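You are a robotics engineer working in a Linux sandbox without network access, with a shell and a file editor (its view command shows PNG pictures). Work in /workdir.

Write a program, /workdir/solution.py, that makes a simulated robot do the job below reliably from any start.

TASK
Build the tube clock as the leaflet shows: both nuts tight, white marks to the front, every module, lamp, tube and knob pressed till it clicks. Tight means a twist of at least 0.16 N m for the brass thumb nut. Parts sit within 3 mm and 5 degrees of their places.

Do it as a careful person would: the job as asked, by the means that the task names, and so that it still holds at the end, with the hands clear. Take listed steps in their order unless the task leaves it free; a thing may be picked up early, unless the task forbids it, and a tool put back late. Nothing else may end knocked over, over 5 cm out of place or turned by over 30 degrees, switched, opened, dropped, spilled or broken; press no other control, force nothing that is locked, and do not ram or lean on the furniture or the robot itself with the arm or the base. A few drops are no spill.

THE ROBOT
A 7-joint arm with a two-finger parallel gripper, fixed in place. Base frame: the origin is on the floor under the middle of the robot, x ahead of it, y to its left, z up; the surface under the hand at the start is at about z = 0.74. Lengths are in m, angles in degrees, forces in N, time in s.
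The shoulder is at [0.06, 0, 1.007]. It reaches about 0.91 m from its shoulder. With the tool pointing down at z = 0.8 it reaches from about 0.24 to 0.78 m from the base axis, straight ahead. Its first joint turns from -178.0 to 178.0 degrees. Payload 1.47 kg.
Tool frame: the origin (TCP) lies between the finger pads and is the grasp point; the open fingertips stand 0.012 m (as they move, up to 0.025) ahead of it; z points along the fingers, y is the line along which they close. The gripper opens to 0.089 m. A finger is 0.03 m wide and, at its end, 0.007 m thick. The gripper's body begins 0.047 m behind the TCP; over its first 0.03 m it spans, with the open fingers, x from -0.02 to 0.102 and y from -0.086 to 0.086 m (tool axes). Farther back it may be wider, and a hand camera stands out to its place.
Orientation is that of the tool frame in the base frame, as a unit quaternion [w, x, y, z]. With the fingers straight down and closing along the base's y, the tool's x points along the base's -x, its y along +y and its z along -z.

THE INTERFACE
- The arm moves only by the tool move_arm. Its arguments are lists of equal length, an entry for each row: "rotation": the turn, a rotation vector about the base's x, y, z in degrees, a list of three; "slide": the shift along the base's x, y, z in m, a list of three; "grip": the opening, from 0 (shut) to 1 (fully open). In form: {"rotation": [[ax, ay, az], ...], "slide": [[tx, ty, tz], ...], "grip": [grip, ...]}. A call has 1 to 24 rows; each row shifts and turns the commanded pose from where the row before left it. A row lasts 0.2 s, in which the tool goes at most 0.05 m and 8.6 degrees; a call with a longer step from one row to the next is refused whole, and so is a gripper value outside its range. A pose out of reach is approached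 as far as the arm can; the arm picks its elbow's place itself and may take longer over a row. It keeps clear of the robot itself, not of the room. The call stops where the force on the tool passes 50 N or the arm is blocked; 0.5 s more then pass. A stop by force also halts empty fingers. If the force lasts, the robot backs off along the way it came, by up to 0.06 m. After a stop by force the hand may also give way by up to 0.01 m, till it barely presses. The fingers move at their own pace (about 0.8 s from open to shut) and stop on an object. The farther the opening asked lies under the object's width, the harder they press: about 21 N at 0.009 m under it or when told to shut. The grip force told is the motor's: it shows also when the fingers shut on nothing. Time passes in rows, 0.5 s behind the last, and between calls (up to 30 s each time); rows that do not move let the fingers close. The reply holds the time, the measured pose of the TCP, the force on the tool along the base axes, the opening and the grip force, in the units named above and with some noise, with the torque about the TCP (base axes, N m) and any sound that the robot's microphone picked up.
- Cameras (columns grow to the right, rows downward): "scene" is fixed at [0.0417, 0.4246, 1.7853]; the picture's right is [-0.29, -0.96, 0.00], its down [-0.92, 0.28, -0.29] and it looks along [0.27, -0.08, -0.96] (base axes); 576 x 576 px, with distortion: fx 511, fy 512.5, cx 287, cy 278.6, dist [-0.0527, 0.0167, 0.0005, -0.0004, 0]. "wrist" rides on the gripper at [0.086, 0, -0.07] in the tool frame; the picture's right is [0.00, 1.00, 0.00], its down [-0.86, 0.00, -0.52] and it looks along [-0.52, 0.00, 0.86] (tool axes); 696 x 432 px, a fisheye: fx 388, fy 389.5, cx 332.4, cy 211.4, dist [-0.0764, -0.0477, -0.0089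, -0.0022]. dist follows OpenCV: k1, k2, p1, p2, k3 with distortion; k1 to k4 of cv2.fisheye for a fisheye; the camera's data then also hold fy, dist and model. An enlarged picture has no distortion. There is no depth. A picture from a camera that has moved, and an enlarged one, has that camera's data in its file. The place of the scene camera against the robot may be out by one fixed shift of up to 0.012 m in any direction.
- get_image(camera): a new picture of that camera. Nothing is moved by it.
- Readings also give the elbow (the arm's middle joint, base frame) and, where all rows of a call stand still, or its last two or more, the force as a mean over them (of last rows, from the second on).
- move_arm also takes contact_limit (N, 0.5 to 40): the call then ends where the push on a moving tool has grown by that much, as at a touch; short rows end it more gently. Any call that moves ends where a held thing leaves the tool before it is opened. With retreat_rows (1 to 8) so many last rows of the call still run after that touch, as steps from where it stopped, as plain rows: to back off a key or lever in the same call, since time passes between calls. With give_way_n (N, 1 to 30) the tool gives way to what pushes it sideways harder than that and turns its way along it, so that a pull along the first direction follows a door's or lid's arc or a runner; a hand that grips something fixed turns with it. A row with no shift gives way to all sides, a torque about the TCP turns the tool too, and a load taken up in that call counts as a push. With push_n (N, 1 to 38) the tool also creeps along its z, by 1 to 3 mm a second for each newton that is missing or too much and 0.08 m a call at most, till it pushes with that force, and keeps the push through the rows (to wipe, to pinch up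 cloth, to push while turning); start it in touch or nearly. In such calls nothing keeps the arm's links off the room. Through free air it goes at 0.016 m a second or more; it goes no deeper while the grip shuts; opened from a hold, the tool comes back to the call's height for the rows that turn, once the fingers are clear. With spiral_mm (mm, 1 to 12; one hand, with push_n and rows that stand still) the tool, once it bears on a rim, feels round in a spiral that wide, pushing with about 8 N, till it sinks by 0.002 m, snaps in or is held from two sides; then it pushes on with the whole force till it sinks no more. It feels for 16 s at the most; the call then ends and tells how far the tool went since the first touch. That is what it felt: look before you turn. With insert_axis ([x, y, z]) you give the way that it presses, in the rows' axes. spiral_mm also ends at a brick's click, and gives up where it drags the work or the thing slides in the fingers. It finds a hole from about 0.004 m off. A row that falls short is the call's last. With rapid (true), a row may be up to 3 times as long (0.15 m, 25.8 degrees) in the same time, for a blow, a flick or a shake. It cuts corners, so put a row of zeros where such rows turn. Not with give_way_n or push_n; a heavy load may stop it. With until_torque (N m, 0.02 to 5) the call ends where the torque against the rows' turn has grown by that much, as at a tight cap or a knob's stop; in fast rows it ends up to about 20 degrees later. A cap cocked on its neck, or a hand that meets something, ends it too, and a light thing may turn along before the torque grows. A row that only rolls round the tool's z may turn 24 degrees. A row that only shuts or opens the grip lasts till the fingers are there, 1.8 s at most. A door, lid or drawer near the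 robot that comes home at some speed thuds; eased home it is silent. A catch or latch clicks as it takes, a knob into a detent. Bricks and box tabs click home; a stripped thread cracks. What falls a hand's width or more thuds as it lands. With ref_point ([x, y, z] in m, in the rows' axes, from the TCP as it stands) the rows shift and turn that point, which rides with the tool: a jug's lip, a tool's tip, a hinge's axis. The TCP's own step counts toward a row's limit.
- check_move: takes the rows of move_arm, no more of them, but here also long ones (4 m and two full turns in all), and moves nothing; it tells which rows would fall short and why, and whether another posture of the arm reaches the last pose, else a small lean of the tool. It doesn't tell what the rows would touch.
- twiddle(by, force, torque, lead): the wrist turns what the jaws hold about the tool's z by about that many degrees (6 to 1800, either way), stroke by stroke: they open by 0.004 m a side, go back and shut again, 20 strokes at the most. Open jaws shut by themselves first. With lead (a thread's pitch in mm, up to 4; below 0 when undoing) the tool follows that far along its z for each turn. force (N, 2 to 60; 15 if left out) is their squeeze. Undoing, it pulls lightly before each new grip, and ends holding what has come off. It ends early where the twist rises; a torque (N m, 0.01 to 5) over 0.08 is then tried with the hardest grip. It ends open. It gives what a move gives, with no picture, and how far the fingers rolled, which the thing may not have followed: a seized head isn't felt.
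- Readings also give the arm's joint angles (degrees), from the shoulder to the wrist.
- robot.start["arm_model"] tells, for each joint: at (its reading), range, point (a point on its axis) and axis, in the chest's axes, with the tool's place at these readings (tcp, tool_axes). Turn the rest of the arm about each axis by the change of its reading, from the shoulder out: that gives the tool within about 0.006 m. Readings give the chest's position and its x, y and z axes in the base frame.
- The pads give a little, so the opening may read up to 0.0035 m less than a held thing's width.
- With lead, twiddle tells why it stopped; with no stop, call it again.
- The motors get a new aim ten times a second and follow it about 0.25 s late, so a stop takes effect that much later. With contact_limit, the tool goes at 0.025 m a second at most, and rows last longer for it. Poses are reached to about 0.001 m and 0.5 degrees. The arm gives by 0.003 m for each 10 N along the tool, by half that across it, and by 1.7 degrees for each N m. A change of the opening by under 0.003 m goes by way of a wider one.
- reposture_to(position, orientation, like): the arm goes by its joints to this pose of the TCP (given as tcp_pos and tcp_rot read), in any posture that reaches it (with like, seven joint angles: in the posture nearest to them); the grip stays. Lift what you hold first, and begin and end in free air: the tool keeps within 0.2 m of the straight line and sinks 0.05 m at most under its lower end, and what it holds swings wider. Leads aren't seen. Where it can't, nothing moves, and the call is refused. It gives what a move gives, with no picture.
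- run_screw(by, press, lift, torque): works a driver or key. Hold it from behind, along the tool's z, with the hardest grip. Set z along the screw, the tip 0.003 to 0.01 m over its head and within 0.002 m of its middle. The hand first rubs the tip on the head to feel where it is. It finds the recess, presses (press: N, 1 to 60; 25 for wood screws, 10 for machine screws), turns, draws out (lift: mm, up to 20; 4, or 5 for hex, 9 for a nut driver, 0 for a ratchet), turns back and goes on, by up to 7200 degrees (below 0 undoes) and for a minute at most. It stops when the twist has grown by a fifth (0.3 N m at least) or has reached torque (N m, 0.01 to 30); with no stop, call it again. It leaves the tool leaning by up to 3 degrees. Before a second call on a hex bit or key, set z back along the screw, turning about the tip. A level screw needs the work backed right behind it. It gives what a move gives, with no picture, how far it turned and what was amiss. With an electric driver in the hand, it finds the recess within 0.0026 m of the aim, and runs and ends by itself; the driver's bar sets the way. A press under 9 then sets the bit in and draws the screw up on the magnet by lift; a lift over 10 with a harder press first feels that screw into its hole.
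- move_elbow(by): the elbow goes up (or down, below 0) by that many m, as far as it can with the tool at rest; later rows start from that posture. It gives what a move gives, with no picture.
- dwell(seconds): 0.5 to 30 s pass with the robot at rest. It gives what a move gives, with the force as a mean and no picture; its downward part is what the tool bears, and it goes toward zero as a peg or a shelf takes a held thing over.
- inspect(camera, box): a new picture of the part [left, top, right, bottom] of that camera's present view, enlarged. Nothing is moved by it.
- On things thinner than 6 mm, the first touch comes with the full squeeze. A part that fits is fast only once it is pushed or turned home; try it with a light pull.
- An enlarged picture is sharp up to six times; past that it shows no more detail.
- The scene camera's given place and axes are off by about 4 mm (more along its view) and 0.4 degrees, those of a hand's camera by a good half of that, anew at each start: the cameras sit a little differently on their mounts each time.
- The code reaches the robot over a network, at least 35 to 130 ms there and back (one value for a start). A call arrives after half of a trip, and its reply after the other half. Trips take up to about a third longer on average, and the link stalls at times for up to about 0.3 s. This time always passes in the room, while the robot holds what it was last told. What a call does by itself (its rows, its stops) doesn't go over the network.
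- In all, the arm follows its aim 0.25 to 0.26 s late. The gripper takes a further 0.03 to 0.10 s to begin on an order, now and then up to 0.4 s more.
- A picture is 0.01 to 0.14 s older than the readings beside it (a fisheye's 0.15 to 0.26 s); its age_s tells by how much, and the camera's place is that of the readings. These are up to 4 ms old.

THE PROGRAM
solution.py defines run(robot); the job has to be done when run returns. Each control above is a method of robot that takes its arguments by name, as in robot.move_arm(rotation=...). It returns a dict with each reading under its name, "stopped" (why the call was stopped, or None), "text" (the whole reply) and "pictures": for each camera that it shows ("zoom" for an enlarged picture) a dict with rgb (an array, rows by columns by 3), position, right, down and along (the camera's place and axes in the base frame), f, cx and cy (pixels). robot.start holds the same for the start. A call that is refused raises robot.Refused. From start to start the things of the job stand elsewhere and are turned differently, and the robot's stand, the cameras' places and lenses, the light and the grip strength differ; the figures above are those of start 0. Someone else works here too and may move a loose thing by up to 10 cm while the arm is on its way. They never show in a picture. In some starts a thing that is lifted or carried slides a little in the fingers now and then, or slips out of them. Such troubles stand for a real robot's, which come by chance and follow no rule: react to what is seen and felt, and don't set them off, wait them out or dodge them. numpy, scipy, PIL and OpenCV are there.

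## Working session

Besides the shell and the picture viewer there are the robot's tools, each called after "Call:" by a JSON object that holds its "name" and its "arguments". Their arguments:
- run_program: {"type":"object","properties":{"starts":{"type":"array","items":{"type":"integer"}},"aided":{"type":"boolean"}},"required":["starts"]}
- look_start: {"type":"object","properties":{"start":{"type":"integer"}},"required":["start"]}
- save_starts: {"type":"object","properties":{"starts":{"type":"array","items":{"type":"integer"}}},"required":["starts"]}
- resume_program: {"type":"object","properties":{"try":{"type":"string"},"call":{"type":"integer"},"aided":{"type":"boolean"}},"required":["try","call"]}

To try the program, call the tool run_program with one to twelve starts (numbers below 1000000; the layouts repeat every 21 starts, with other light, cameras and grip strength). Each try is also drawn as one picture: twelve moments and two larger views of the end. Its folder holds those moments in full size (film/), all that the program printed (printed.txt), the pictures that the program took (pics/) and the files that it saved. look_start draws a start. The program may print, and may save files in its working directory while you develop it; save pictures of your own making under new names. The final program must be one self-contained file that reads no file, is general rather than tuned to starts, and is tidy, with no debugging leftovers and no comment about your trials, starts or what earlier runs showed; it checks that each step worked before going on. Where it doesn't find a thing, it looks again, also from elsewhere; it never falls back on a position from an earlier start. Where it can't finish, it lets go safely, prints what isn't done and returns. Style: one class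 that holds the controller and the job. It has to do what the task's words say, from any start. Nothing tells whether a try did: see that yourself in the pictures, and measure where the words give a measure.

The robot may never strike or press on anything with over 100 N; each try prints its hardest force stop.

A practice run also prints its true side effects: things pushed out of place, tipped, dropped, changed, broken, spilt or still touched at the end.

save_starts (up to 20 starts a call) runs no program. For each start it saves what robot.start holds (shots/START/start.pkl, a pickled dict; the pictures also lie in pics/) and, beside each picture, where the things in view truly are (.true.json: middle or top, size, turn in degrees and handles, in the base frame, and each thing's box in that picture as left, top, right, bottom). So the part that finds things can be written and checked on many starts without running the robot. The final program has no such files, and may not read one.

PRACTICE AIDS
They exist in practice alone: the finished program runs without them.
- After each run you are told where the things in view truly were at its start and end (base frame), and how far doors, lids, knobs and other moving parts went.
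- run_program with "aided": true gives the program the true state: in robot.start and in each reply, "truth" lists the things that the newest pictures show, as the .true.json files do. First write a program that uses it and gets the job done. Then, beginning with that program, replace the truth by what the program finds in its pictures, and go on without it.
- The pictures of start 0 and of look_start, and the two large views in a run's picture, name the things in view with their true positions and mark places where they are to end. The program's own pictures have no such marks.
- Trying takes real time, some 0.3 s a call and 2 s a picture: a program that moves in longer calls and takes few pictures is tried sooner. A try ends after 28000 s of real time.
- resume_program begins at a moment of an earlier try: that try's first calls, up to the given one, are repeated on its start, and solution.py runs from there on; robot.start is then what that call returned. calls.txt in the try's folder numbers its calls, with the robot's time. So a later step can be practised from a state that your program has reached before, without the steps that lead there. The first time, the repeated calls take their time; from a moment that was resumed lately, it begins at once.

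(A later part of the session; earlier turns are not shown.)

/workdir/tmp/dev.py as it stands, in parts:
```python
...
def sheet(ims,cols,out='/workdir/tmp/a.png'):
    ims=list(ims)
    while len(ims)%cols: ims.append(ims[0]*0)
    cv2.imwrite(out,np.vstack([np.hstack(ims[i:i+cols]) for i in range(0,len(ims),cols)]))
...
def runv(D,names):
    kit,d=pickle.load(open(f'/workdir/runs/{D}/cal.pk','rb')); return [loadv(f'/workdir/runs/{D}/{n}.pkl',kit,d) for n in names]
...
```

```bash
cd /workdir; cat tmp/dev.py; cat tmp/t1.py; cat tmp/t2.py; cat tmp/e3.py
```

```text
import pickle,sys,glob,time,os
for f in ['p0_math','p1_shape','p2_parts','p2b_hand','p3_fit','p4_find']: exec(open(f'/workdir/src/{f}.py').read())
np.set_printoptions(precision=2,suppress=True,linewidth=170)
def loadv(path,kit,d):
    p=pickle.load(open(path,'rb'))[0]
    A=np.array([p['right'],p['down'],p['along']]).T; u,_,v=np.linalg.svd(A)
    told=pose(p['position']*1000,u@v)
    return Record(rgb=p['rgb'],image=cv2.GaussianBlur(p['rgb'].astype('f4'),(0,0),1.0),f=p['f'],centre=np.array([p['cx'],p['cy']]),told=told,camera=inv(kit)@told@nudge(d),hand=[],name=os.path.basename(path)[:-4])
def overlay(v,items,size=450,crop=True,g=0.7,flip=True):
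    P=np.vstack([edge_samples(v,f,T)[1] for f,T in items]+[np.zeros((0,2))])
    im=(255*(v.rgb[:,:,::-1]/255.)**g).astype('u1')
    if crop and len(P): lo,hi=P.min(0),P.max(0); c=(lo+hi)/2; h=(hi-lo).max()/2*1.15+5
    else: c=np.array([348,348.]); h=348
    s=size/2/h; M=np.array([[s,0,size/2-s*c[0]],[0,s,size/2-s*c[1]]])
    if flip: M=np.array([[-s,0,size/2+s*c[0]],[0,-s,size/2+s*c[1]]])
    im=cv2.warpAffine(im,M,(size,size),flags=cv2.INTER_CUBIC)
    for p in P@M[:,:2].T+M[:,2]: cv2.circle(im,(int(p[0]*16),int(p[1]*16)),14,(255,0,255),-1,cv2.LINE_AA,4)
    cv2.putText(im,v.name,(4,14),0,.5,(0,255,0),1); return im
def sheet(ims,cols,out='/workdir/tmp/a.png'):
    ims=list(ims)
    while len(ims)%cols: ims.append(ims[0]*0)
    cv2.imwrite(out,np.vstack([np.hstack(ims[i:i+cols]) for i in range(0,len(ims),cols)]))
def sharpness(views,form,T):
    s=[]
    for v in views:
        _,p,n=edge_samples(v,form,T)
        a,b=sample(v.image,p+1.2*n),sample(v.image,p-1.2*n)
        c=np.linalg.norm(a-b,axis=1)/(40+np.maximum(a,b).mean(1)); s.append(np.sqrt(c+0.01))
    return np.concatenate(s).mean()
def tune(build,par,views,T,place,stiff,rounds=(0.6,0.25,0.1),fixed=()):
    par=dict(par)
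    for st in rounds:
        if place: T0=T; T=fit(views,build(**par),lambda x:place(T0,x),stiff,spans=(max(2.5*st,.5),0.5))
        for k in par:
            if k in fixed: continue
            sc=[sharpness(views,build(**{**par,k:par[k]+st*j}),T) for j in range(-3,4)]
            par[k]=round(par[k]+st*(np.argmax(sc)-3),2)
    return {k:float(v) for k,v in par.items()},T
def rect(v,O,U,W,lo,hi,s,st=2,g=0.6):
    x,y=np.meshgrid(np.arange(lo[0],hi[0],1/s),np.arange(hi[1],lo[1],-1/s))
    uv=project(v,np.array(O)+x[...,None]*U+y[...,None]*W).astype('f4')
    im=cv2.remap(v.rgb,uv[...,0],uv[...,1],cv2.INTER_CUBIC)[:,:,::-1]; im=(255*(im/255.)**g).astype('u1'); o=im.copy()
    for a in range(-500,500,st):
        x=int(round((a-lo[0])*s)); y=int(round((hi[1]-a)*s))
        cv2.line(o,(x,0),(x,2000),(0,255,0),1); cv2.line(o,(0,y),(2000,y),(0,255,0),1)
    im=cv2.addWeighted(im,.82,o,.18,0)
    for a in range(-500,500,st*2):
        x=int(round((a-lo[0])*s)); y=int(round((hi[1]-a)*s))
        cv2.putText(im,str(a),(x-8,10),0,.38,(255,0,255),1); cv2.putText(im,str(a),(0,y+3),0,.38,(255,0,255),1)
    return im
def side(v,O,lo,hi,s,**k):
    U=unit(np.cross(Z,v.camera[:3,3]-O)); return rect(v,O,U,Z,lo,hi,s,**k)
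def pack(ims,out='/workdir/tmp/a.png'):
    H=max(i.shape[0] for i in ims); cv2.imwrite(out,np.hstack([np.pad(i,((0,H-i.shape[0]),(0,4),(0,0))) for i in ims]))
def runv(D,names):
    kit,d=pickle.load(open(f'/workdir/runs/{D}/cal.pk','rb')); return [loadv(f'/workdir/runs/{D}/{n}.pkl',kit,d) for n in names]
def dress(V,mat,width=88,dist=360):
    for v in V:
        v.tints=tints_of(cv2.resize(v.image,None,fx=1/SHRINK,fy=1/SHRINK,interpolation=cv2.INTER_AREA),mat); v.maps={}; v.distance=dist
        v.hand=[(fingers(width,width),v.camera@inv(MOUNT))]
    return V
def matref(D):
    v=runv(D,['c0'])[0]; g=np.array([(x,y,0.) for x in range(-200,200,5) for y in (-65,-55,110,125,140)]); return np.median(light_of(sample(v.image,project(v,g[in_sight(v,g)]))),0)
exec(open('tmp/dev.py').read())
rng=np.random.default_rng(0)
s=int(sys.argv[1]); D=f'010_start{s}'; V=dress(runv(D,[f's{k}' for k in range(16)]),matref(D)); print(len(hand_points(13,20)))
things=[]
def known(): return [(PARTS[f.kind],f.T) for f in things]
def show(tag,f,t): print(tag,f.kind,middle_of(PARTS[f.kind],f.T).round(1),'tilt %.0f yaw %.0f sup %.2f col %.2f'%(tilt_of(f.T),heading(f.T[:3,0]),f.support,f.colours),'mark %.2f'%getattr(f,'contrast',0),'%.1fs'%(time.time()-t))
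ground=BARE_KIT
for v in V: cover(v,[])
def add(f):
    global ground
    things.append(f); ground=with_solids(ground,PARTS[f.kind].solids,f.T)
    for v in V: cover(v,known())
for kind,H in HOLDERS.items():
    for T in H:
        t=time.time(); W=showing(V,middle_of(PARTS[kind],T),PARTS[kind].size.max()*.4); c=colour_merit(W,PARTS[kind],T[None])[0]
        if c<0: print('  empty',kind,T[:3,3],'%.2f'%c); continue
        f=appraise(W,kind,T,BARE_KIT,[(FIXTURES,np.eye(4))]+known()); show('home %.2f'%c,f,t)
        if f.merit>0.55: add(f)
for kind,part in PARTS.items():
    miss=len(SEATS[kind])-sum(f.kind==kind for f in things)
    if not miss: continue
    t=time.time(); F=[]
    for p in likely_places(V,part,ground,miss+2):
        W=showing(V,p,part.size.max()*.4); T=hunt(W,part,p,ground,rng); F.append(appraise(W,kind,T,ground,[(FIXTURES,np.eye(4))]+known())); show('  cand %s'%p.round(),F[-1],t)
    for f in sorted(F,key=lambda f:-f.merit):
        if miss and f.merit>.4 and all(length(middle_of(part,f.T)-middle_of(PARTS[g.kind],g.T))>12 for g in things): add(f); miss-=1
exec(open('tmp/dev.py').read())
ims=[]
for s,n,cl in ((15,'s7',('brass','glass','black','orange')),(15,'s6',('cream','yellow','glass','white')),(1,'s1',('brass','red','blue','glass'))):
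    D=f'010_start{s}'; v=dress(runv(D,[n]),matref(D))[0]; cover(v,[])
    ims.append(cv2.resize(v.rgb[::-1,::-1,::-1],(300,300),interpolation=cv2.INTER_AREA))
    for c in cl:
        e=proof(v,c)[::-1,::-1,0]; im=cv2.resize(np.dstack([np.clip(-e,0,1)*120,np.clip(e,0,1)*255,np.clip(e,0,1)*255]).astype('u1'),(300,300)); cv2.putText(im,c,(4,14),0,.5,(0,255,0)); ims.append(im)
sheet(ims,5)
KITS={0:(245,344),1:(415,-175),2:(175,344),3:(316,344),4:(245,415),5:(316,344),6:(210,309),7:(281,380),8:(281,309),9:(316,344),10:(316,344),11:(210,309),12:(316,274),13:(316,344),14:(245,415),15:(210,380),16:(316,344),17:(316,274),18:(245,344),19:(281,309),20:(175,344)}
def which(robot):
    for i in range(21):
        s=pickle.load(open(f'/workdir/shots/{i}/start.pkl','rb'))
        if np.allclose(s['tcp_pos'],robot.start['tcp_pos'],atol=0.002): return i
def aim(a,P,dist,rel,tilt,off=-8):
    P=np.array(P,float); inward=heading(apply(inv(a.kit),a.pivots[0])-P)
    opts=[(r,t) for r in (0,10,-10,20,-20) for t in (0,5,10,15,20,25)]
    opts.sort(key=lambda o:abs(o[0])+1.5*o[1])
    T=[a.view_pose(P,dist,inward+rel+r,tilt+t,off) for r,t in opts]
    q,ok=a.joints_for(T); ok&=(abs(q[:,6])<168)&(q[:,3]>35)&(q[:,3]<160)&(q[:,5]>15)
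    if not ok.any(): print('no view',P); return False
    hop(a,T[np.argmax(ok)],150); return True
def run(robot):
    a=Arm(robot)
    fa=[t for t in robot.start['truth'] if t['name']=='gold fascia'][0]
    lamp=np.array([t['centre'] for t in robot.start['truth'] if 'module' in t['name']])
    c=np.array(fa['centre'][:2])*1000
    if fa['tilt']>5: c=np.array([175,344.])
    a.kit=pose((*c,752))@turn(Z,-45 if c[1]>0 else -135)@shift(y=109.2)
    pickle.dump((a.kit,robot.start['truth']),open('kit.pk','wb'))
    a.go(moved(a.tool(),(0,0,0)))
    for k,(P,dist,rel,tilt,size) in enumerate([((0,25,30),340,35,35,330),((-60,25,30),160,70,48,150),((60,25,30),180,150,22,160),((-60,25,30),260,-140,32,180),((60,25,30),160,-75,48,150),((0,25,30),180,-35,22,170)]):
        if aim(a,P,dist,rel,tilt,0): a.shot(np.array(P,float),size,f'c{k}')
    spots=[(x,y) for x in (-385,-130,130,385) for y in ((-75,130) if x in(-385,130) else (130,-75))]
    k=0
    for rel,S in ((-30,spots),(30,spots[::-1])):
        for x,y in S:
            if aim(a,(x,y,0),360,rel,30): a.shot(np.array((x,y,0.)),290,f's{k}')
            k+=1
    k=0
    for t in robot.start['truth']:
        P=apply(inv(a.kit),np.array(t['centre'])*1000)
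        if t['tilt']>5 or 'module' in t['name'] or 'spacer' in t['name']:
            if aim(a,P,190,50,35): a.shot(P,min(200,max(t['size'])*1000+30),f"p{k}a")
        k+=1
    for k,t in list(enumerate(robot.start['truth']))[::-1]:
        P=apply(inv(a.kit),np.array(t['centre'])*1000)
        if t['tilt']>5 or 'module' in t['name'] or 'spacer' in t['name']:
            if aim(a,P,190,-40,40): a.shot(P,min(200,max(t['size'])*1000+30),f"p{k}b")
    if fa['tilt']>5:
        T=pose((-230,-60,140))@DOWN; hop(a,T); log=[]
        for d in [(0.25,0,0)]*16+[(-0.25,0,0)]*16+[(0,0,-0.25)]*16+[(0,0,0.25)]*16:
            S=a.tool(); a.send([S,moved(S,d)]); log.append((d,{k:v for k,v in a.reply.items() if k not in('truth','pictures')}))
        pickle.dump(log,open('sweep.pk','wb'))
```

```bash
cd /workdir; cat tmp/head.py; cat tmp/x0.py; cat tmp/x2.py
```

```text
import itertools
from types import SimpleNamespace as Record

import cv2
import numpy as np
from scipy.spatial import ConvexHull, cKDTree
from scipy.spatial.transform import Rotation

# ---------------------------------------------------------------------------
# Frames. Lengths are in mm and angles in degrees; a pose is a 4 x 4 matrix.
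# ---------------------------------------------------------------------------
X, Y, Z = np.eye(3)


def unit(v):
    v = np.asarray(v, float)
    return v / (np.linalg.norm(v, axis=-1, keepdims=True) + 1e-12)


def wrap(angle):
    return (angle + 180.0) % 360.0 - 180.0


def heading(v):
    return np.degrees(np.arctan2(v[..., 1], v[..., 0]))


def angle_between(a, b):
    return np.degrees(np.arccos(np.clip(np.sum(unit(a) * unit(b), axis=-1), -1, 1)))


def pose(at=(0, 0, 0), axes=None):
    T = np.eye(4)
    T[:3, 3] = at
    if axes is not None:
        T[:3, :3] = axes
    return T


def shift(x=0.0, y=0.0, z=0.0):
    return pose((x, y, z))


def turn(axis, angle=1.0):
    return pose(axes=Rotation.from_rotvec(np.asarray(axis, float) * angle, degrees=True).as_matrix())


def turn_of(T):
    return Rotation.from_matrix(T[..., :3, :3]).as_rotvec(degrees=True)


def swing(a, b):
    """The shortest turn that takes direction a to direction b."""
    return turn(unit(np.cross(a, b)), angle_between(a, b))


def nudge(step):
    """A pose from three shifts and a rotation vector."""
    return pose(step[:3]) @ turn(step[3:])


def inv(T):
    return np.linalg.inv(T)


def apply(T, points):
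    return np.asarray(points, float) @ np.swapaxes(T[..., :3, :3], -1, -2) + (
        T[:3, 3] if T.ndim == 2 else T[..., None, :3, 3])


def moved(T, by):
    return pose(by) @ T


# The tool pointing down, with its camera on the +x side.
DOWN = turn(X, 180)
# The hand camera's nominal place on the tool (x right, y down, z along).
MOUNT = pose((85.5, 0, -70.4), np.array([[0, 1, 0], [-0.856, 0, -0.517], [-0.517, 0, 0.856]]).T)


# ---------------------------------------------------------------------------
# Shapes: convex solids, with lines drawn on their faces.
# ---------------------------------------------------------------------------
def circle(r, x=0.0, y=0.0, sides=36):
    a = (np.arange(sides) + 0.5) * 2 * np.pi / sides
    return np.c_[x + r * np.cos(a), y + r * np.sin(a)]


def oblong(length, width, x=0.0, y=0.0, taper=0.0):
    a, b = length / 2, width / 2
    return np.array([[-a, -b], [a, -b], [a - taper, b], [taper - a, b]]) + (x, y)


def level(outline, z):
    return np.c_[outline, np.full(len(outline), float(z))]


def prism(outline, low, high):
    return np.vstack([level(outline, low), level(outline, high)])


def lathe(*profile):
    return np.vstack([level(circle(r), z) for r, z in profile])


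def dots(a, b, step):
    n = max(1, int(round(np.linalg.norm(b - a) / step)))
    return a + np.outer((np.arange(n) + 0.5) / n, b - a)


def solid(corners, colour, edges="all"):
    """A convex body. edges: 'all', 'top' (of its upper face alone), 'outline' or 'none'."""
    hull = ConvexHull(corners)
    return Record(corners=corners, hull=hull, colour=colour, edges=edges,
                  planes=np.unique(hull.equations.round(5), axis=0))


def shape(solids, lines=(), step=1.5):
    """Samples the edges and faces of solids; lines are (closed loop, its face's normal)."""
    rows, skin = [], []
    for index, body in enumerate(solids):
        hull, normals = body.hull, body.hull.equations[:, :3]
        for i, corners in enumerate(hull.simplices):
            for k, j in enumerate(hull.neighbors[i]):
                bend = angle_between(normals[i], normals[j])
                a, b = hull.points[np.delete(corners, k)]
                on_top = max(normals[i, 2], normals[j, 2]) > 0.99
                if j < i or bend < 1 or body.edges == "none" or (body.edges == "top" and not on_top):
                    continue
                sharp = bend > 32 and body.edges != "outline"
                rows += [[*p, *unit(b - a), *normals[i], *normals[j], sharp, index] for p in dots(a, b, step)]
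        triangles = hull.points[hull.simplices]
        area = np.linalg.norm(np.cross(triangles[:, 1] - triangles[:, 0], triangles[:, 2] - triangles[:, 0]), axis=1) / 2
        count = np.arange(int(area.sum() / (1.6 * step) ** 2) + 1) + 0.5
        face = np.searchsorted(np.cumsum(area), count / len(count) * area.sum())
        u, v = np.sqrt(count * 0.7549 % 1)[:, None], (count * 0.5698 % 1)[:, None]
        a, b, c = triangles[face].transpose(1, 0, 2)
        skin.append(np.c_[(1 - u) * a + u * (1 - v) * b + u * v * c, normals[face], np.full(len(face), index)])
    for loop, normal in lines:
        for a, b in zip(loop, np.roll(loop, -1, axis=0)):
            rows += [[*p, *unit(b - a), *normal, *normal, True, -1] for p in dots(a, b, step)]
    return Record(solids=solids, edges=np.array(rows), skin=np.vstack(skin),
                  corners=np.vstack([body.corners for body in solids]))


def hidden(solids, eye, points):
    """Which points the opaque solids hide from the eye."""
    covered = np.zeros(len(points), bool)
    length = np.linalg.norm(eye - points, axis=1, keepdims=True)
    ray = (eye - points) / length
    for body in solids:
        if body.colour == "glass":
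            continue
        middle = body.corners.mean(0)
        near = np.flatnonzero(~covered & (np.linalg.norm(np.cross(middle - points, ray), axis=1)
                                          < np.linalg.norm(body.corners - middle, axis=1).max()))
        outside = points[near] @ body.planes[:, :3].T + body.planes[:, 3] + 0.05
        rate = ray[near] @ body.planes[:, :3].T + 1e-9
        cross = -outside / rate
        enter = np.where(rate < 0, cross, 0).max(1, initial=0.3)
        leave = np.where(rate > 0, cross, length[near]).min(1, initial=1e4)
        covered[near] = enter < leave
    return covered


def contour(form, eye):
    """The edge samples (point, tangent, solid) of a shape that show from the eye."""
    e = form.edges
    ray = eye - e[:, :3]
    first, second = np.sum(ray * e[:, 6:9], 1) > 0, np.sum(ray * e[:, 9:12], 1) > 0
    e = e[(first != second) | (first & (e[:, 12] > 0))]
    e = e[~hidden(form.solids, eye, e[:, :3])]
    return e[:, :3], e[:, 3:6], e[:, 13].astype(int)


# ---------------------------------------------------------------------------
# The kit. Its frame has the origin on the mat under the middle of the socket
# row, x to the clock's right and y to its back. A part's frame has the origin
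# at its foot and -y to its front.
# ---------------------------------------------------------------------------
def keyed(r, flat):
    """The outline of a tube's plug or socket: round at the back, flat at the front."""
    a, x = np.radians(np.arange(0, 181, 36)), r - flat * np.tan(np.radians(18))
    return np.vstack([r * np.c_[np.cos(a), np.sin(a)], [[-x, -flat], [x, -flat]]])


def bulb(r, low, shoulder, top):
    return lathe((r, low), *[(r * np.cos(a), shoulder + (top - shoulder) * np.sin(a))
                             for a in np.radians([0, 20, 40, 60, 80])])


def mark(r, width, low, high):
    return solid(prism(oblong(width, 0.6, y=0.3 - r), low, high), "white")


def module(colour, plug, solids, lines=()):
    return shape([solid(prism(oblong(44, 28), 7, 8.6), colour),
                  solid(prism(oblong(plug, 6, taper=1.8), 0, 7), "black", "none"), *solids], lines, 1.0)


TUBE_X, LAMP_X, STUD_X, SHAFT_X = (-114, -78, -18, 18, 78, 114), (-48, 48), (-152, 152), (-138, 138)
FORMS = {
    "red module": module("red", 28, [solid(prism(oblong(19.7, 17.75), 8.6, 22.6), "black", "outline"),
                                     solid(prism(oblong(11.7, 17.9), 8.6, 22.7), "yellow", "top"),
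                                     solid(prism(circle(3.7, -16, 4.4), 8.6, 19.7), "blue", "outline")]),
    "blue module": module("blue", 21, [solid(lathe((11.35, 8.6), (11.35, 16.6)), "black", "outline"),
                                       solid(lathe((10, 16.6), (10, 17.6)), "steel", "top"),
                                       solid(prism(oblong(6.5, 9.9, 16.2), 8.6, 10.6), "black", "outline")]),
    "yellow module": module("yellow", 17, [solid(prism(oblong(24, 16), 8.6, 18.4), "white", "outline"),
                                           solid(apply(shift(z=16) @ turn(Y, 90), lathe((4.5, -21), (4.5, 21))), "black")]),
    "spacer": shape([solid(lathe((6.8, 0), (6.8, 14)), "brass")], [(level(circle(3.9), 14), Z), (level(circle(3.9), 0), -Z)], 1.0),
    "fascia": shape([solid(prism(oblong(332, 44), 0, 4), "brass")],
                    [(level(circle(r, x), 4), Z) for r, row in ((14.05, TUBE_X), (3.45, STUD_X)) for x in row], 2.0),
    "nut": shape([solid(lathe((12, 6.5), (12, 16)), "brass"), solid(lathe((7, 0), (7, 6.5)), "brass", "none")],
                 [(level(circle(3), 16), Z)], 1.0),
    "lamp": shape([solid(lathe((6.35, 7.5), (6.35, 21.5)), "black"), solid(bulb(6.15, 21.5, 56, 62), "glass", "outline"),
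                   solid(lathe((2.8, 0), (2.8, 7.5)), "black", "none"), mark(6.45, 3.4, 10, 19.3),
                   *[solid(lathe((2.5, z - 1.65), (2.5, z + 1.65)), "orange", "outline") for z in (35.5, 50.6)]], step=1.0),
    "tube": shape([solid(lathe((13, 7.5), (13, 21.5)), "black"), solid(bulb(12.65, 21.5, 63.3, 75), "glass", "outline"),
                   solid(prism(keyed(7, 4.1), 0, 7.5), "black", "none"), mark(13.15, 4.3, 10.6, 19.3),
                   *[solid(lathe((10.5, z - 0.5), (10.5, z)), "mica", "top") for z in (25.3, 60.8)]], step=1.0),
    "knob": shape([solid(lathe((11.2, 0), (11.2, 15.5), (10, 17.3)), "cream")], [(level(circle(7.5), 17.6), Z)], 1.0),
}
BOARD = shape([solid(prism(keyed(11.6, 8.5) + (x, 0), 24.4, 36.4), "white", "top") for x in TUBE_X]
              + [solid(prism(oblong(11.5, 9.7, x), 24.4, 36.4), "white", "top") for x in LAMP_X]
              + [solid(prism(oblong(length, 13, x, 60, 3.9), 24.4, 33.3), colour, "top")
                 for length, x, colour in ((39.2, -72.7, "red"), (31.8, 0, "blue"), (27.7, 72.9, "yellow"))])


# ---------------------------------------------------------------------------
# Fitting shapes to pictures. A view has image, f, centre and camera (its pose).
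# ---------------------------------------------------------------------------
def project(view, points, T=None):
    """Pixels of points that are given in the frame T."""
    to_camera = inv(view.camera) if T is None else inv(view.camera) @ T
    p = apply(to_camera, points)
    return view.centre + view.f * p[..., :2] / np.maximum(p[..., 2:], 1.0)


def sample(image, pixels):
    flat = pixels.reshape(-1, 2).astype(np.float32)
    grid = np.vstack([flat, np.zeros((-len(flat) % 512 or 512, 2), np.float32)]).reshape(-1, 512, 2)
    values = cv2.remap(image, grid, None, cv2.INTER_LINEAR, borderMode=cv2.BORDER_REPLICATE)
    return values.reshape(-1, *image.shape[2:])[:len(flat)].reshape(*pixels.shape[:-1], *image.shape[2:])


def in_sight(view, points, others=()):
    """Which points (kit frame) lie in the picture and behind neither the hand nor the other things."""
    pixels = project(view, points)
    seen = np.all((pixels > 3) & (pixels < np.array(view.image.shape[1::-1]) - 4), axis=1)
    for form, T in [*others, *view.hand]:
        if seen.any():
            seen[seen] = ~hidden(form.solids, apply(inv(T), view.camera[:3, 3]), apply(inv(T), points[seen]))
    return seen


def edge_samples(view, form, T, others=()):
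    """The shape's visible edge points (own frame), with their pixels and normals in the picture."""
    points, tangents, _ = contour(form, apply(inv(T), view.camera[:3, 3]))
    seen = in_sight(view, apply(T, points), others)
    points, tangents = points[seen], tangents[seen]
    pixels = project(view, points, T)
    along = unit(project(view, points + 0.1 * tangents, T) - pixels)
    return points, pixels, along @ np.array([[0.0, 1.0], [-1.0, 0.0]])


def edge_matches(view, form, T, span, others=()):
    """Looks across each model edge, up to span mm, for the picture's edge."""
    points, pixels, normals = edge_samples(view, form, T, others)
    scale = view.f / np.linalg.norm(apply(T, points) - view.camera[:3, 3], axis=1)
    reach = int(np.ceil(max(span * scale.mean(), 2.0))) + 2 if len(points) else 3
    steps = np.arange(-reach - 1, reach + 2.0)
    sideways = normals[:, ::-1] * (1, -1)
    profile = np.mean([sample(view.image, (pixels + k * sideways)[:, None] + steps[:, None] * normals[:, None])
                       for k in (-2, 0, 2)], axis=0)
    slope = np.linalg.norm(profile[:, 2:] - profile[:, :-2], axis=2)
    contrast = slope / (25 + np.maximum(profile[:, 2:], profile[:, :-2]).mean(2))
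    peak = (slope[:, 1:-1] >= slope[:, :-2]) & (slope[:, 1:-1] > slope[:, 2:])
    offsets = steps[2:-2]
    strength = peak * contrast[:, 1:-1] ** 2 / (contrast[:, 1:-1] ** 2 + 0.09 ** 2)
    best = np.argmax(strength * np.exp(-(offsets / reach) ** 2), axis=1)
    row = np.arange(len(points))
    before, top, after = (slope[row, best + k] for k in range(3))
    offset = offsets[best] + np.clip(0.5 * (before - after) / (before - 2 * top + after - 1e-6), -0.5, 0.5)
    return Record(points=points, normals=normals, pixels=pixels + offset[:, None] * normals,
                  weight=strength[row, best], scale=scale, miss=offset / scale)


def misses(view, match, T):
    return np.sum((project(view, match.points, T) - match.pixels) * match.normals, axis=1) / match.scale


def solve(residual, weight, x, stiffness, width):
    """Robust Gauss-Newton steps; stiffness draws x toward zero."""
    for _ in range(4):
        r = residual(x)
        J = np.stack([residual(x + 0.01 * e) - r for e in np.eye(len(x))], axis=1) / 0.01
        w = weight / (1 + (r / width) ** 2) ** 2
        x = x - np.linalg.solve(J.T @ (w[:, None] * J) + np.diag(stiffness), J.T @ (w * r) + stiffness * x)
    return x


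def fit(views, form, place, stiffness, spans=(2.5, 1.5, 0.8, 0.5), others=()):
    """The pose place(x) at which the shape's edges lie on the pictures' edges."""
    stiffness = np.asarray(stiffness, float)
    x = np.zeros(len(stiffness))
    for span in spans:
        matches = [edge_matches(view, form, place(x), span, others) for view in views]

        def residual(x):
            T = place(x)
            return np.concatenate([misses(view, match, T) for view, match in zip(views, matches)])

        x = solve(residual, np.concatenate([match.weight for match in matches]), x, stiffness, 0.6 * span)
    return place(x)


def edge_support(views, form, T, others=(), slack=0.45):
    """The share of the shape's visible edges that the pictures bear out."""
    matches = [edge_matches(view, form, T, 2 * slack, others) for view in views]
    votes = np.concatenate([m.weight * np.exp(-(m.miss / np.maximum(slack, 1.2 / m.scale)) ** 2) for m in matches])
    return votes.sum() / max(len(votes), 25)
import pickle
class Arm:
    def __init__(self, robot):
        self.robot=robot; self.reply=robot.start; self.kit=np.eye(4); self.opening=89.0
        self.mount=MOUNT.copy(); self.n=0
        m=robot.start.get('arm_model') or pickle.load(open('/workdir/shots/0/start.pkl','rb'))['arm_model']
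        chest=pose(np.array(robot.start['chest position'])*1000,np.array(robot.start['chest axes']).T)
        self.zero=np.array(m['at']); self.limits=np.array(m['range'])
        self.pivots=apply(chest,np.array(m['point'])*1000); self.axes=unit(np.array(m['axis'])@chest[:3,:3].T)
        self.tool_at_zero=chest@pose(np.array(m['tcp'])*1000,np.array(m['tool_axes']).T)
        self.lens=robot.start['pictures']['wrist']
    def tool(self):
        w,x,y,z=self.reply['tcp_rot']
        return inv(self.kit)@pose(np.array(self.reply['tcp_pos'])*1000,Rotation.from_quat([x,y,z,w]).as_matrix())
    def forward(self,q):
        T=np.tile(np.eye(4),(len(q),1,1)); pivots=[];axes=[]
        for j in range(7):
            pivots.append(T[:,:3,:3]@self.pivots[j]+T[:,:3,3]); axes.append(T[:,:3,:3]@self.axes[j])
            J=np.tile(np.eye(4),(len(q),1,1))
            J[:,:3,:3]=Rotation.from_rotvec(np.outer(q[:,j]-self.zero[j],self.axes[j]),degrees=True).as_matrix()
            J[:,:3,3]=self.pivots[j]-J[:,:3,:3]@self.pivots[j]
            T=T@J
        return T@self.tool_at_zero,np.stack(pivots,1),np.stack(axes,1)
    def joints_for(self,tools):
        goal=self.kit@np.asarray(tools)
        side=heading(goal[:,:3,3]-200*goal[:,:3,2]-self.pivots[0])
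        q=np.tile([0.,15,0,95,0,65,0],(len(goal),1)); q[:,0]=side; q[:,6]=wrap(side-heading(goal[:,:3,0]))
        free=[0,1,3,4,5,6]
        for _ in range(25):
            T,pivots,axes=self.forward(q)
            miss=np.hstack([goal[:,:3,3]-T[:,:3,3],5*turn_of(goal@inv(T))])
            J=np.concatenate([np.radians(np.cross(axes,T[:,None,:3,3]-pivots)),5*axes],2)[:,free]
            step=np.linalg.solve(J@J.transpose(0,2,1)+0.02*np.eye(6),J@miss[...,None])[...,0]
            q[:,free]+=step/np.maximum(1,np.abs(step).max(1,keepdims=True)/25)
        q[:,6]=wrap(q[:,6])
        return q,np.linalg.norm(miss,axis=1)<1
    def send(self,path,**kw):
        T=self.kit@np.asarray(path)
        slide=np.diff(T[:,:3,3],axis=0)/1000; rot=turn_of(T[1:]@inv(T[:-1]))
        for i in range(0,len(slide),24):
            self.reply=self.robot.move_arm(rotation=rot[i:i+24].tolist(),slide=slide[i:i+24].tolist(),grip=[min(1,self.opening/89)]*len(slide[i:i+24]),**kw)
            if self.reply['stopped']:
                return False
        return True
    def go(self,goal,step=45,rest=2,**kw):
        start=self.tool()
        lean=swing(start[:3,2],goal[:3,2])
        roll=turn_of(inv(lean@start)@goal)[2]
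        q,_=self.joints_for([start,goal])
        now=self.reply['joint angles'][6]
        want=q[1,6]-(now+wrap(q[0,6]-now))-(q[1,0]-q[0,0])
        roll=want+wrap(roll-want)
        d=goal[:3,3]-start[:3,3]; lv=turn_of(lean)
        n=int(max(np.linalg.norm(d)/step,(np.linalg.norm(lv)+abs(roll))/8.3))+1
        path=[pose(start[:3,3]+d*s,(turn(lv,s)@start@turn(Z,roll*s))[:3,:3]) for s in np.linspace(0,1,n+1)]
        return self.send(path+[path[-1]]*rest,**kw)
    def grip(self,w):
        self.opening=w
        self.reply=self.robot.move_arm(rotation=[[0,0,0]],slide=[[0,0,0]],grip=[min(1,w/89)])
        return self.reply['width']*1000
    def view_pose(self,P,dist,side,tilt,off=0):
        """camera on the 'side' heading from P, tilt from the vertical"""
        cam=pose(P)@turn(Z,side)@turn(Y,tilt)@shift(z=dist)@turn(Y,off)@pose(axes=np.array([[0,-1,0],[-1,0,0],[0,0,-1.]]).T)
        return cam@inv(MOUNT)
    def shot(self,P,size,name=None):
        v=apply(inv(self.tool()@self.mount),P); L=self.lens
        u=cv2.fisheye.projectPoints(v.reshape(1,1,3),np.zeros(3),np.zeros(3),np.array([[L['f'],0,L['cx']],[0,L['fy'],L['cy']],[0,0,1]]),np.array(L['dist']))[0].ravel()
        h=min(max(L['f']*size/np.linalg.norm(v)/2,20),215); u=np.clip(u,h,[696-h,432-h])
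        box=[int(u[0]-h),int(u[1]-h),int(u[0]+h),int(u[1]+h)]
        r=self.robot.inspect(camera='wrist',box=box); p=r['pictures']['zoom']; p['box']=box
        self.n+=1
        pickle.dump((p,{k:v for k,v in r.items() if k!='pictures'},self.reply['width']),open(f'{name or self.n}.pkl','wb'))
        return p
def look(a,P,dist,side,tilt,shots,off=0):
    T=a.view_pose(P,dist,side,tilt,off); q,ok=a.joints_for([T])
    if not ok[0] or abs(q[0,6])>172: print('skip',P,side,np.round(q[0]),ok); return
    hop(a,T)
    for n,(Q,s) in shots.items(): a.shot(np.array(Q,float),s,n)
def hop(a,T,h=130):
    S=a.tool()
    if np.linalg.norm(S[:2,3]-T[:2,3])>60 and min(S[2,3],T[2,3])<h:
        if S[2,3]<h: a.go(moved(S,(0,0,h-S[2,3])),rest=0)
        if T[2,3]<h: a.go(moved(T,(0,0,h-T[2,3])),rest=0)
    a.go(T)
def err(a,T):
    e=a.tool()@inv(T); return np.round(a.tool()[:3,3]-T[:3,3],2),np.round(turn_of(e),2)
def aim(a,P,dist,rel,tilt,off=-8):
    P=np.array(P,float); inward=heading(apply(inv(a.kit),a.pivots[0])-P)
    opts=[(r,t) for r in (0,10,-10,20,-20) for t in (0,5,10,15,20,25)]
    opts.sort(key=lambda o:abs(o[0])+1.5*o[1])
    T=[a.view_pose(P,dist,inward+rel+r,tilt+t,off) for r,t in opts]
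    q,ok=a.joints_for(T); ok&=(abs(q[:,6])<168)&(q[:,3]>35)&(q[:,3]<160)&(q[:,5]>15)
    if not ok.any(): print('no view',P); return False
    hop(a,T[np.argmax(ok)],150); return True
import os
def mkview(a,p):
    A=np.array([p['right'],p['down'],p['along']]).T; u,_,v=np.linalg.svd(A)
    told=pose(p['position']*1000,u@v)
    return Record(rgb=p['rgb'],image=cv2.GaussianBlur(p['rgb'].astype('f4'),(0,0),1.0),f=p['f'],centre=np.array([p['cx'],p['cy']]),told=told,camera=inv(a.kit)@told@nudge(a.d),hand=[])
def calib(V,form,kit,d,spans):
    for span in spans:
        M=[]
        for v in V: v.camera=inv(kit)@v.told@nudge(d); M.append(edge_matches(v,form,np.eye(4),span))
        def res(x):
            out=[]
            for v,m in zip(V,M):
                v.camera=inv(kit@nudge([*x[6:9],0,0,x[9]]))@v.told@nudge(d+x[:6]); out.append(misses(v,m,None))
            return np.concatenate(out)
        x=solve(res,np.concatenate([m.weight for m in M]),np.zeros(10),np.full(10,0.3),0.6*span)
        r=res(x); d=d+x[:6]; kit=kit@nudge([*x[6:9],0,0,x[9]])
    return kit,d,np.median(abs(r))
np.set_printoptions(precision=2,suppress=True,linewidth=170)
def say(a,tag):
    r=a.reply; T=a.tool()
    print(tag,'t%.0f'%r['clock'],T[:3,3].round(1),'F',(np.array(r['wrist_force'])@a.kit[:3,:3]).round(1),'M',np.array(r['ft_torque'])@a.kit[:3,:3],'w%.1f g%.0f'%(r['width']*1000,r['grip_force']),{k[:40]:str(v)[:200] for k,v in r.items() if k not in('stopped','text','clock','tcp_pos','tcp_rot','wrist_force','ft_torque','width','grip_force','joint angles','elbow','chest position','chest axes','pictures','truth','mean force') and not k.startswith('joints allow') and 'changed by as much' not in str(v)})
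def tipz(w): return np.sqrt(55**2-(w/2-10)**2)-30
def exact(a,T):
    a.go(T)
    for k in range(4):
        if np.linalg.norm(a.tool()[:2,3]-T[:2,3])<0.35: break
        a.go(T)
def repo(a,T):
    q,ok=a.joints_for([T]); G=a.kit@T; x,y,z,w=Rotation.from_matrix(G[:3,:3]).as_quat(); t=a.reply['clock']; q0=np.array(a.reply['joint angles'])
    a.reply=a.robot.reposture_to(position=(G[:3,3]/1000).tolist(),orientation=[w,x,y,z],like=q[0].tolist())
    if 0: print('repo dt %.1f'%(a.reply['clock']-t),ok,'dq',(q[0]-q0).round(),'left',(np.array(a.reply['joint angles'])-q[0]).round(1),*err(a,T))
def still(a,n,**kw):
    a.reply=a.robot.move_arm(rotation=[[0,0,0]]*n,slide=[[0,0,0]]*n,grip=[min(1,a.opening/89)]*n,**kw)
def setup(robot):
    a=Arm(robot); a.d=np.zeros(6)
    fa=[t for t in robot.start['truth'] if t['name']=='gold fascia'][0]
    c=np.array(fa['centre'][:2])*1000
    a.kit=pose((*c,752))@turn(Z,-45 if c[1]>0 else -135)@shift(y=109.2)
    a.go(a.tool()); V=[]
    for k,(P,dist,rel,tilt,size) in enumerate([((0,25,30),340,35,35,330),((-60,25,30),160,70,48,150),((60,25,30),180,150,22,160),((-60,25,30),260,-140,32,180),((60,25,30),160,-75,48,150),((0,25,30),180,-35,22,170)]):
        if aim(a,P,dist,rel,tilt,0): V.append(mkview(a,a.shot(np.array(P,float),size,f'c{k}')))
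    a.kit,a.d,m=calib(V,BOARD,a.kit,a.d,(4,3,2,1.5,.8,.5)); print(a.kit[:3,3],turn_of(a.kit),a.d,m)
    pickle.dump((a.kit,a.d),open('cal.pk','wb'))
    return a
def pick(a,T,side,w,tip,name,pitch=0):
    """T part pose, side camera azimuth, tip height of the finger tips on the part"""
    G=pose(apply(T,(0,0,tip)))@turn(Z,side)@turn(Y,pitch)@DOWN@shift(z=-tipz(w))
    S=a.tool()
    if S[2,3]<150: a.go(moved(S,(0,0,150-S[2,3])),rest=0)
    a.opening=w+16
    H=G.copy(); H[2,3]=150
    repo(a,H); exact(a,moved(G,(0,0,35))); a.shot(apply(T,(0,0,10)),90,name+'_pre')
    a.go(G,step=10,contact_limit=4); say(a,name+' down')
    a.grip(0); say(a,'shut'); g=inv(a.tool())@T
    a.go(moved(a.tool(),(0,0,20)),step=6); say(a,'lift')
    a.go(H); return g
def place(a,g,T,name,above=10,push=14):
    G=T@inv(g); H=G.copy(); H[2,3]=150
    repo(a,H); exact(a,moved(G,(0,0,above+8))); say(a,name+' hover'); a.shot(apply(T,(0,0,above+12)),90,name+'_hand')
    a.go(moved(G,(0,0,-3)),step=3,contact_limit=3); say(a,'touch'); print('   off',a.tool()[:3,3]-G[:3,3])
    if push:
        for k in range(2):
            still(a,8,push_n=push*(1+.5*k)); say(a,'push'); print('   off',a.tool()[:3,3]-G[:3,3])
def leave(a,w,T,name):
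    a.grip(w+8); say(a,'open'); a.go(moved(a.tool(),(0,0,45)),step=15); a.shot(apply(T,(0,0,10)),90,name+'_post')
def run(robot):
    a=setup(robot)
    for k,(T,S) in enumerate([(shift(-48,137,0),shift(152,0,24.4)),(shift(-117,120,0),shift(-152,0,24.4))]):
        V=[]
        for rel in (-50,50):
            aim(a,T[:3,3],190,rel,30); V.append(mkview(a,a.shot(T[:3,3]+7*Z,70,f'sp{k}{rel}')))
        T0=T; T=fit(V,FORMS['spacer'],lambda x:shift(*x)@T0,[.1,.1],(3,2,1,.5)); print('spacer',T[:3,3],edge_support(V,FORMS['spacer'],T))
        g=pick(a,T,180,13.6,4,'spa%d'%k); G=S@inv(g); H=G.copy(); H[2,3]=150; repo(a,H)
        exact(a,moved(G,(0 if k else 2,0,30))); say(a,'hover')
        a.go(moved(G,(0 if k else 2,0,-2)),step=3,contact_limit=3); say(a,'touch'); print('   off',a.tool()[:3,3]-G[:3,3])
        if a.tool()[2,3]-G[2,3]>10:
            still(a,3,push_n=8,spiral_mm=4); say(a,'spiral'); print('   off',a.tool()[:3,3]-G[:3,3])
        leave(a,13.6,S,'spa%d'%k)
    T=shift(0,-109.2,14); V=[]
    for x in (-130,130):
        aim(a,(x,-109,14),200,60*np.sign(x),25); V.append(mkview(a,a.shot(np.array((x,-109,14.)),110,f'fa{x}')))
    T0=T; T=fit(V,FORMS['fascia'],lambda x:shift(*x[:3])@T0@turn(Z,x[3]),[.1]*4,(2,1,.5)); print('fascia',T[:3,3],turn_of(T),edge_support(V,FORMS['fascia'],T))
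    S=shift(0,0,38.4); g=pick(a,T,180,44,-5,'fas'); place(a,g,S,'fas',above=10,push=0)
    for k in range(2):
        if a.tool()[2,3]-(S@inv(g))[2,3]>2.5:
            still(a,3,push_n=8,spiral_mm=3); say(a,'spiral'); print('   off',a.tool()[:3,3]-(S@inv(g))[:3,3])
    leave(a,44,S,'fas')
    for k,(T,S) in enumerate([(shift(250,-106,0),shift(152,0,42.4)),(shift(310,-106,0),shift(-152,0,42.4))]):
        g=pick(a,T,180,24,5,'nut%d'%k); place(a,g,S,'nut%d'%k,above=10,push=0); G=S@inv(g)
        for j in range(4):
            a.reply=robot.twiddle(by=720 if j==0 else 1800,force=20,torque=0.25,lead=1.0); say(a,'twiddle'); print('   off',a.tool()[:3,3]-G[:3,3],a.reply['text'][-330:].replace('\n','|'))
            if j>=2: break
        leave(a,28,S,'nut%d'%k)
    a.go(moved(a.tool(),(0,0,100)))
```

View /workdir/start0/pics/000_scene.png

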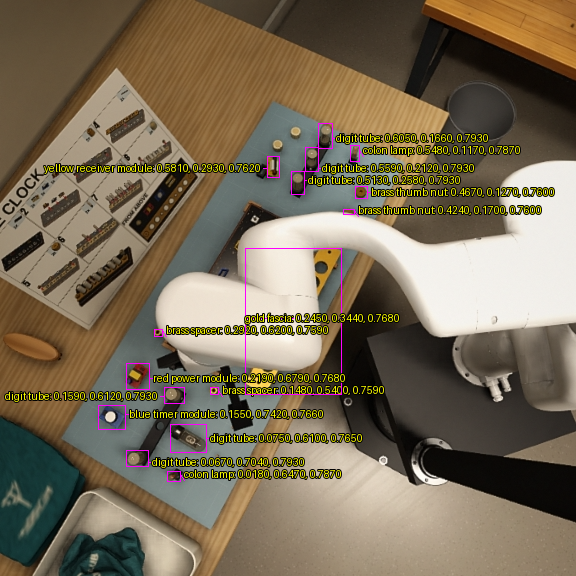

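```bash
cd /workdir; cat > tmp/v0.py <<'E'
exec(open('tmp/dev.py').read())
s=int(sys.argv[1]); D=f'010_start{s}'; V=runv(D,[f's{k}' for k in range(16)])
print(V[0].rgb.shape)
sheet([cv2.resize(v.rgb[::-1,::-1,::-1],(380,380),interpolation=cv2.INTER_AREA) for v in V[:8]],4)
E
python tmp/v0.py 15; python tmp/tab2.py 0 21 | cut -c1-260
```

```text
(696, 696, 3)
0 spa(-207,-39,7|103,0) spa(-162,119,7|8,0) tub(-308,-41,13|-180,91) yel(274,93,10|-152,32) 
1 spa(-338,201,-5|-53,0) spa(-416,-141,7|-46,0) blu(-328,130,9|146,32) 
2 spa(-64,166,7|46,0) spa(-204,75,7|-129,0) fas(1,-167,0|-179,23) nut(240,-125,8|-110,0) nut(291,-110,8|65,0) 
3 spa(-235,145,7|-86,0) spa(-349,-130,7|-99,0) tub(243,-50,13|154,91) tub(279,-45,13|-1,91) blu(-322,122,9|-102,32) 
4 spa(-48,137,7|-3,0) spa(-117,120,7|-100,0) tub(-197,28,24|-37,65) 
5 spa(-163,-60,7|174,0) spa(-308,131,7|-42,0) nut(319,-118,8|178,0) 
6 spa(-218,-131,7|-162,0) spa(-274,-179,-5|11,0) nut(244,-125,8|-55,0) tub(254,74,24|18,64) 
7 spa(-51,143,7|153,0) spa(-284,170,7|26,0) nut(308,-89,8|126,0) red(-237,126,11|-1,33) 
8 spa(-211,-169,-5|-125,0) spa(-438,-77,-5|139,0) tub(290,82,13|-180,90) tub(333,68,13|-166,91) 
9 spa(-300,-183,-5|-2,90) spa(-233,-123,7|80,0) nut(268,-120,8|-43,0) 
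10 spa(-344,-160,7|134,0) spa(-448,-19,-5|89,90) 
11 spa(-345,-65,7|-86,0) spa(-210,13,7|70,0) nut(269,-86,8|18,0) blu(-324,119,9|-84,32) 
12 spa(-340,-108,7|147,0) 
13 spa(-349,-180,-5|179,90) spa(-261,173,7|-63,0) 
14 spa(-95,-171,-5|167,0) spa(-216,-129,7|-54,0) nut(322,-124,8|-99,0) 
15 spa(14,-168,-5|68,0) spa(-338,-33,7|160,0) nut(295,-108,8|-41,0) tub(-446,-35,1|-179,91) tub(255,-66,13|138,90) lam(-368,-66,35|5,26) 
16 spa(-376,-177,-5|-179,90) spa(-134,136,7|-36,0) tub(-290,83,13|0,91) yel(272,127,10|-36,33) 
17 spa(-303,160,7|-32,0) spa(-392,78,7|-92,0) 
18 spa(-400,-21,7|-6,0) spa(-121,166,7|-179,0) red(-257,126,12|0,34) 
19 spa(-295,-135,7|66,0) spa(-424,-110,7|153,0) nut(264,-125,8|-91,0) tub(-315,-43,13|-5,90) yel(268,90,10|19,32) 
20 spa(-406,72,7|120,0) spa(-357,-182,-5|-84,0) tub(377,-39,22|-86,70) lam(368,-91,10|-10,99) 
```

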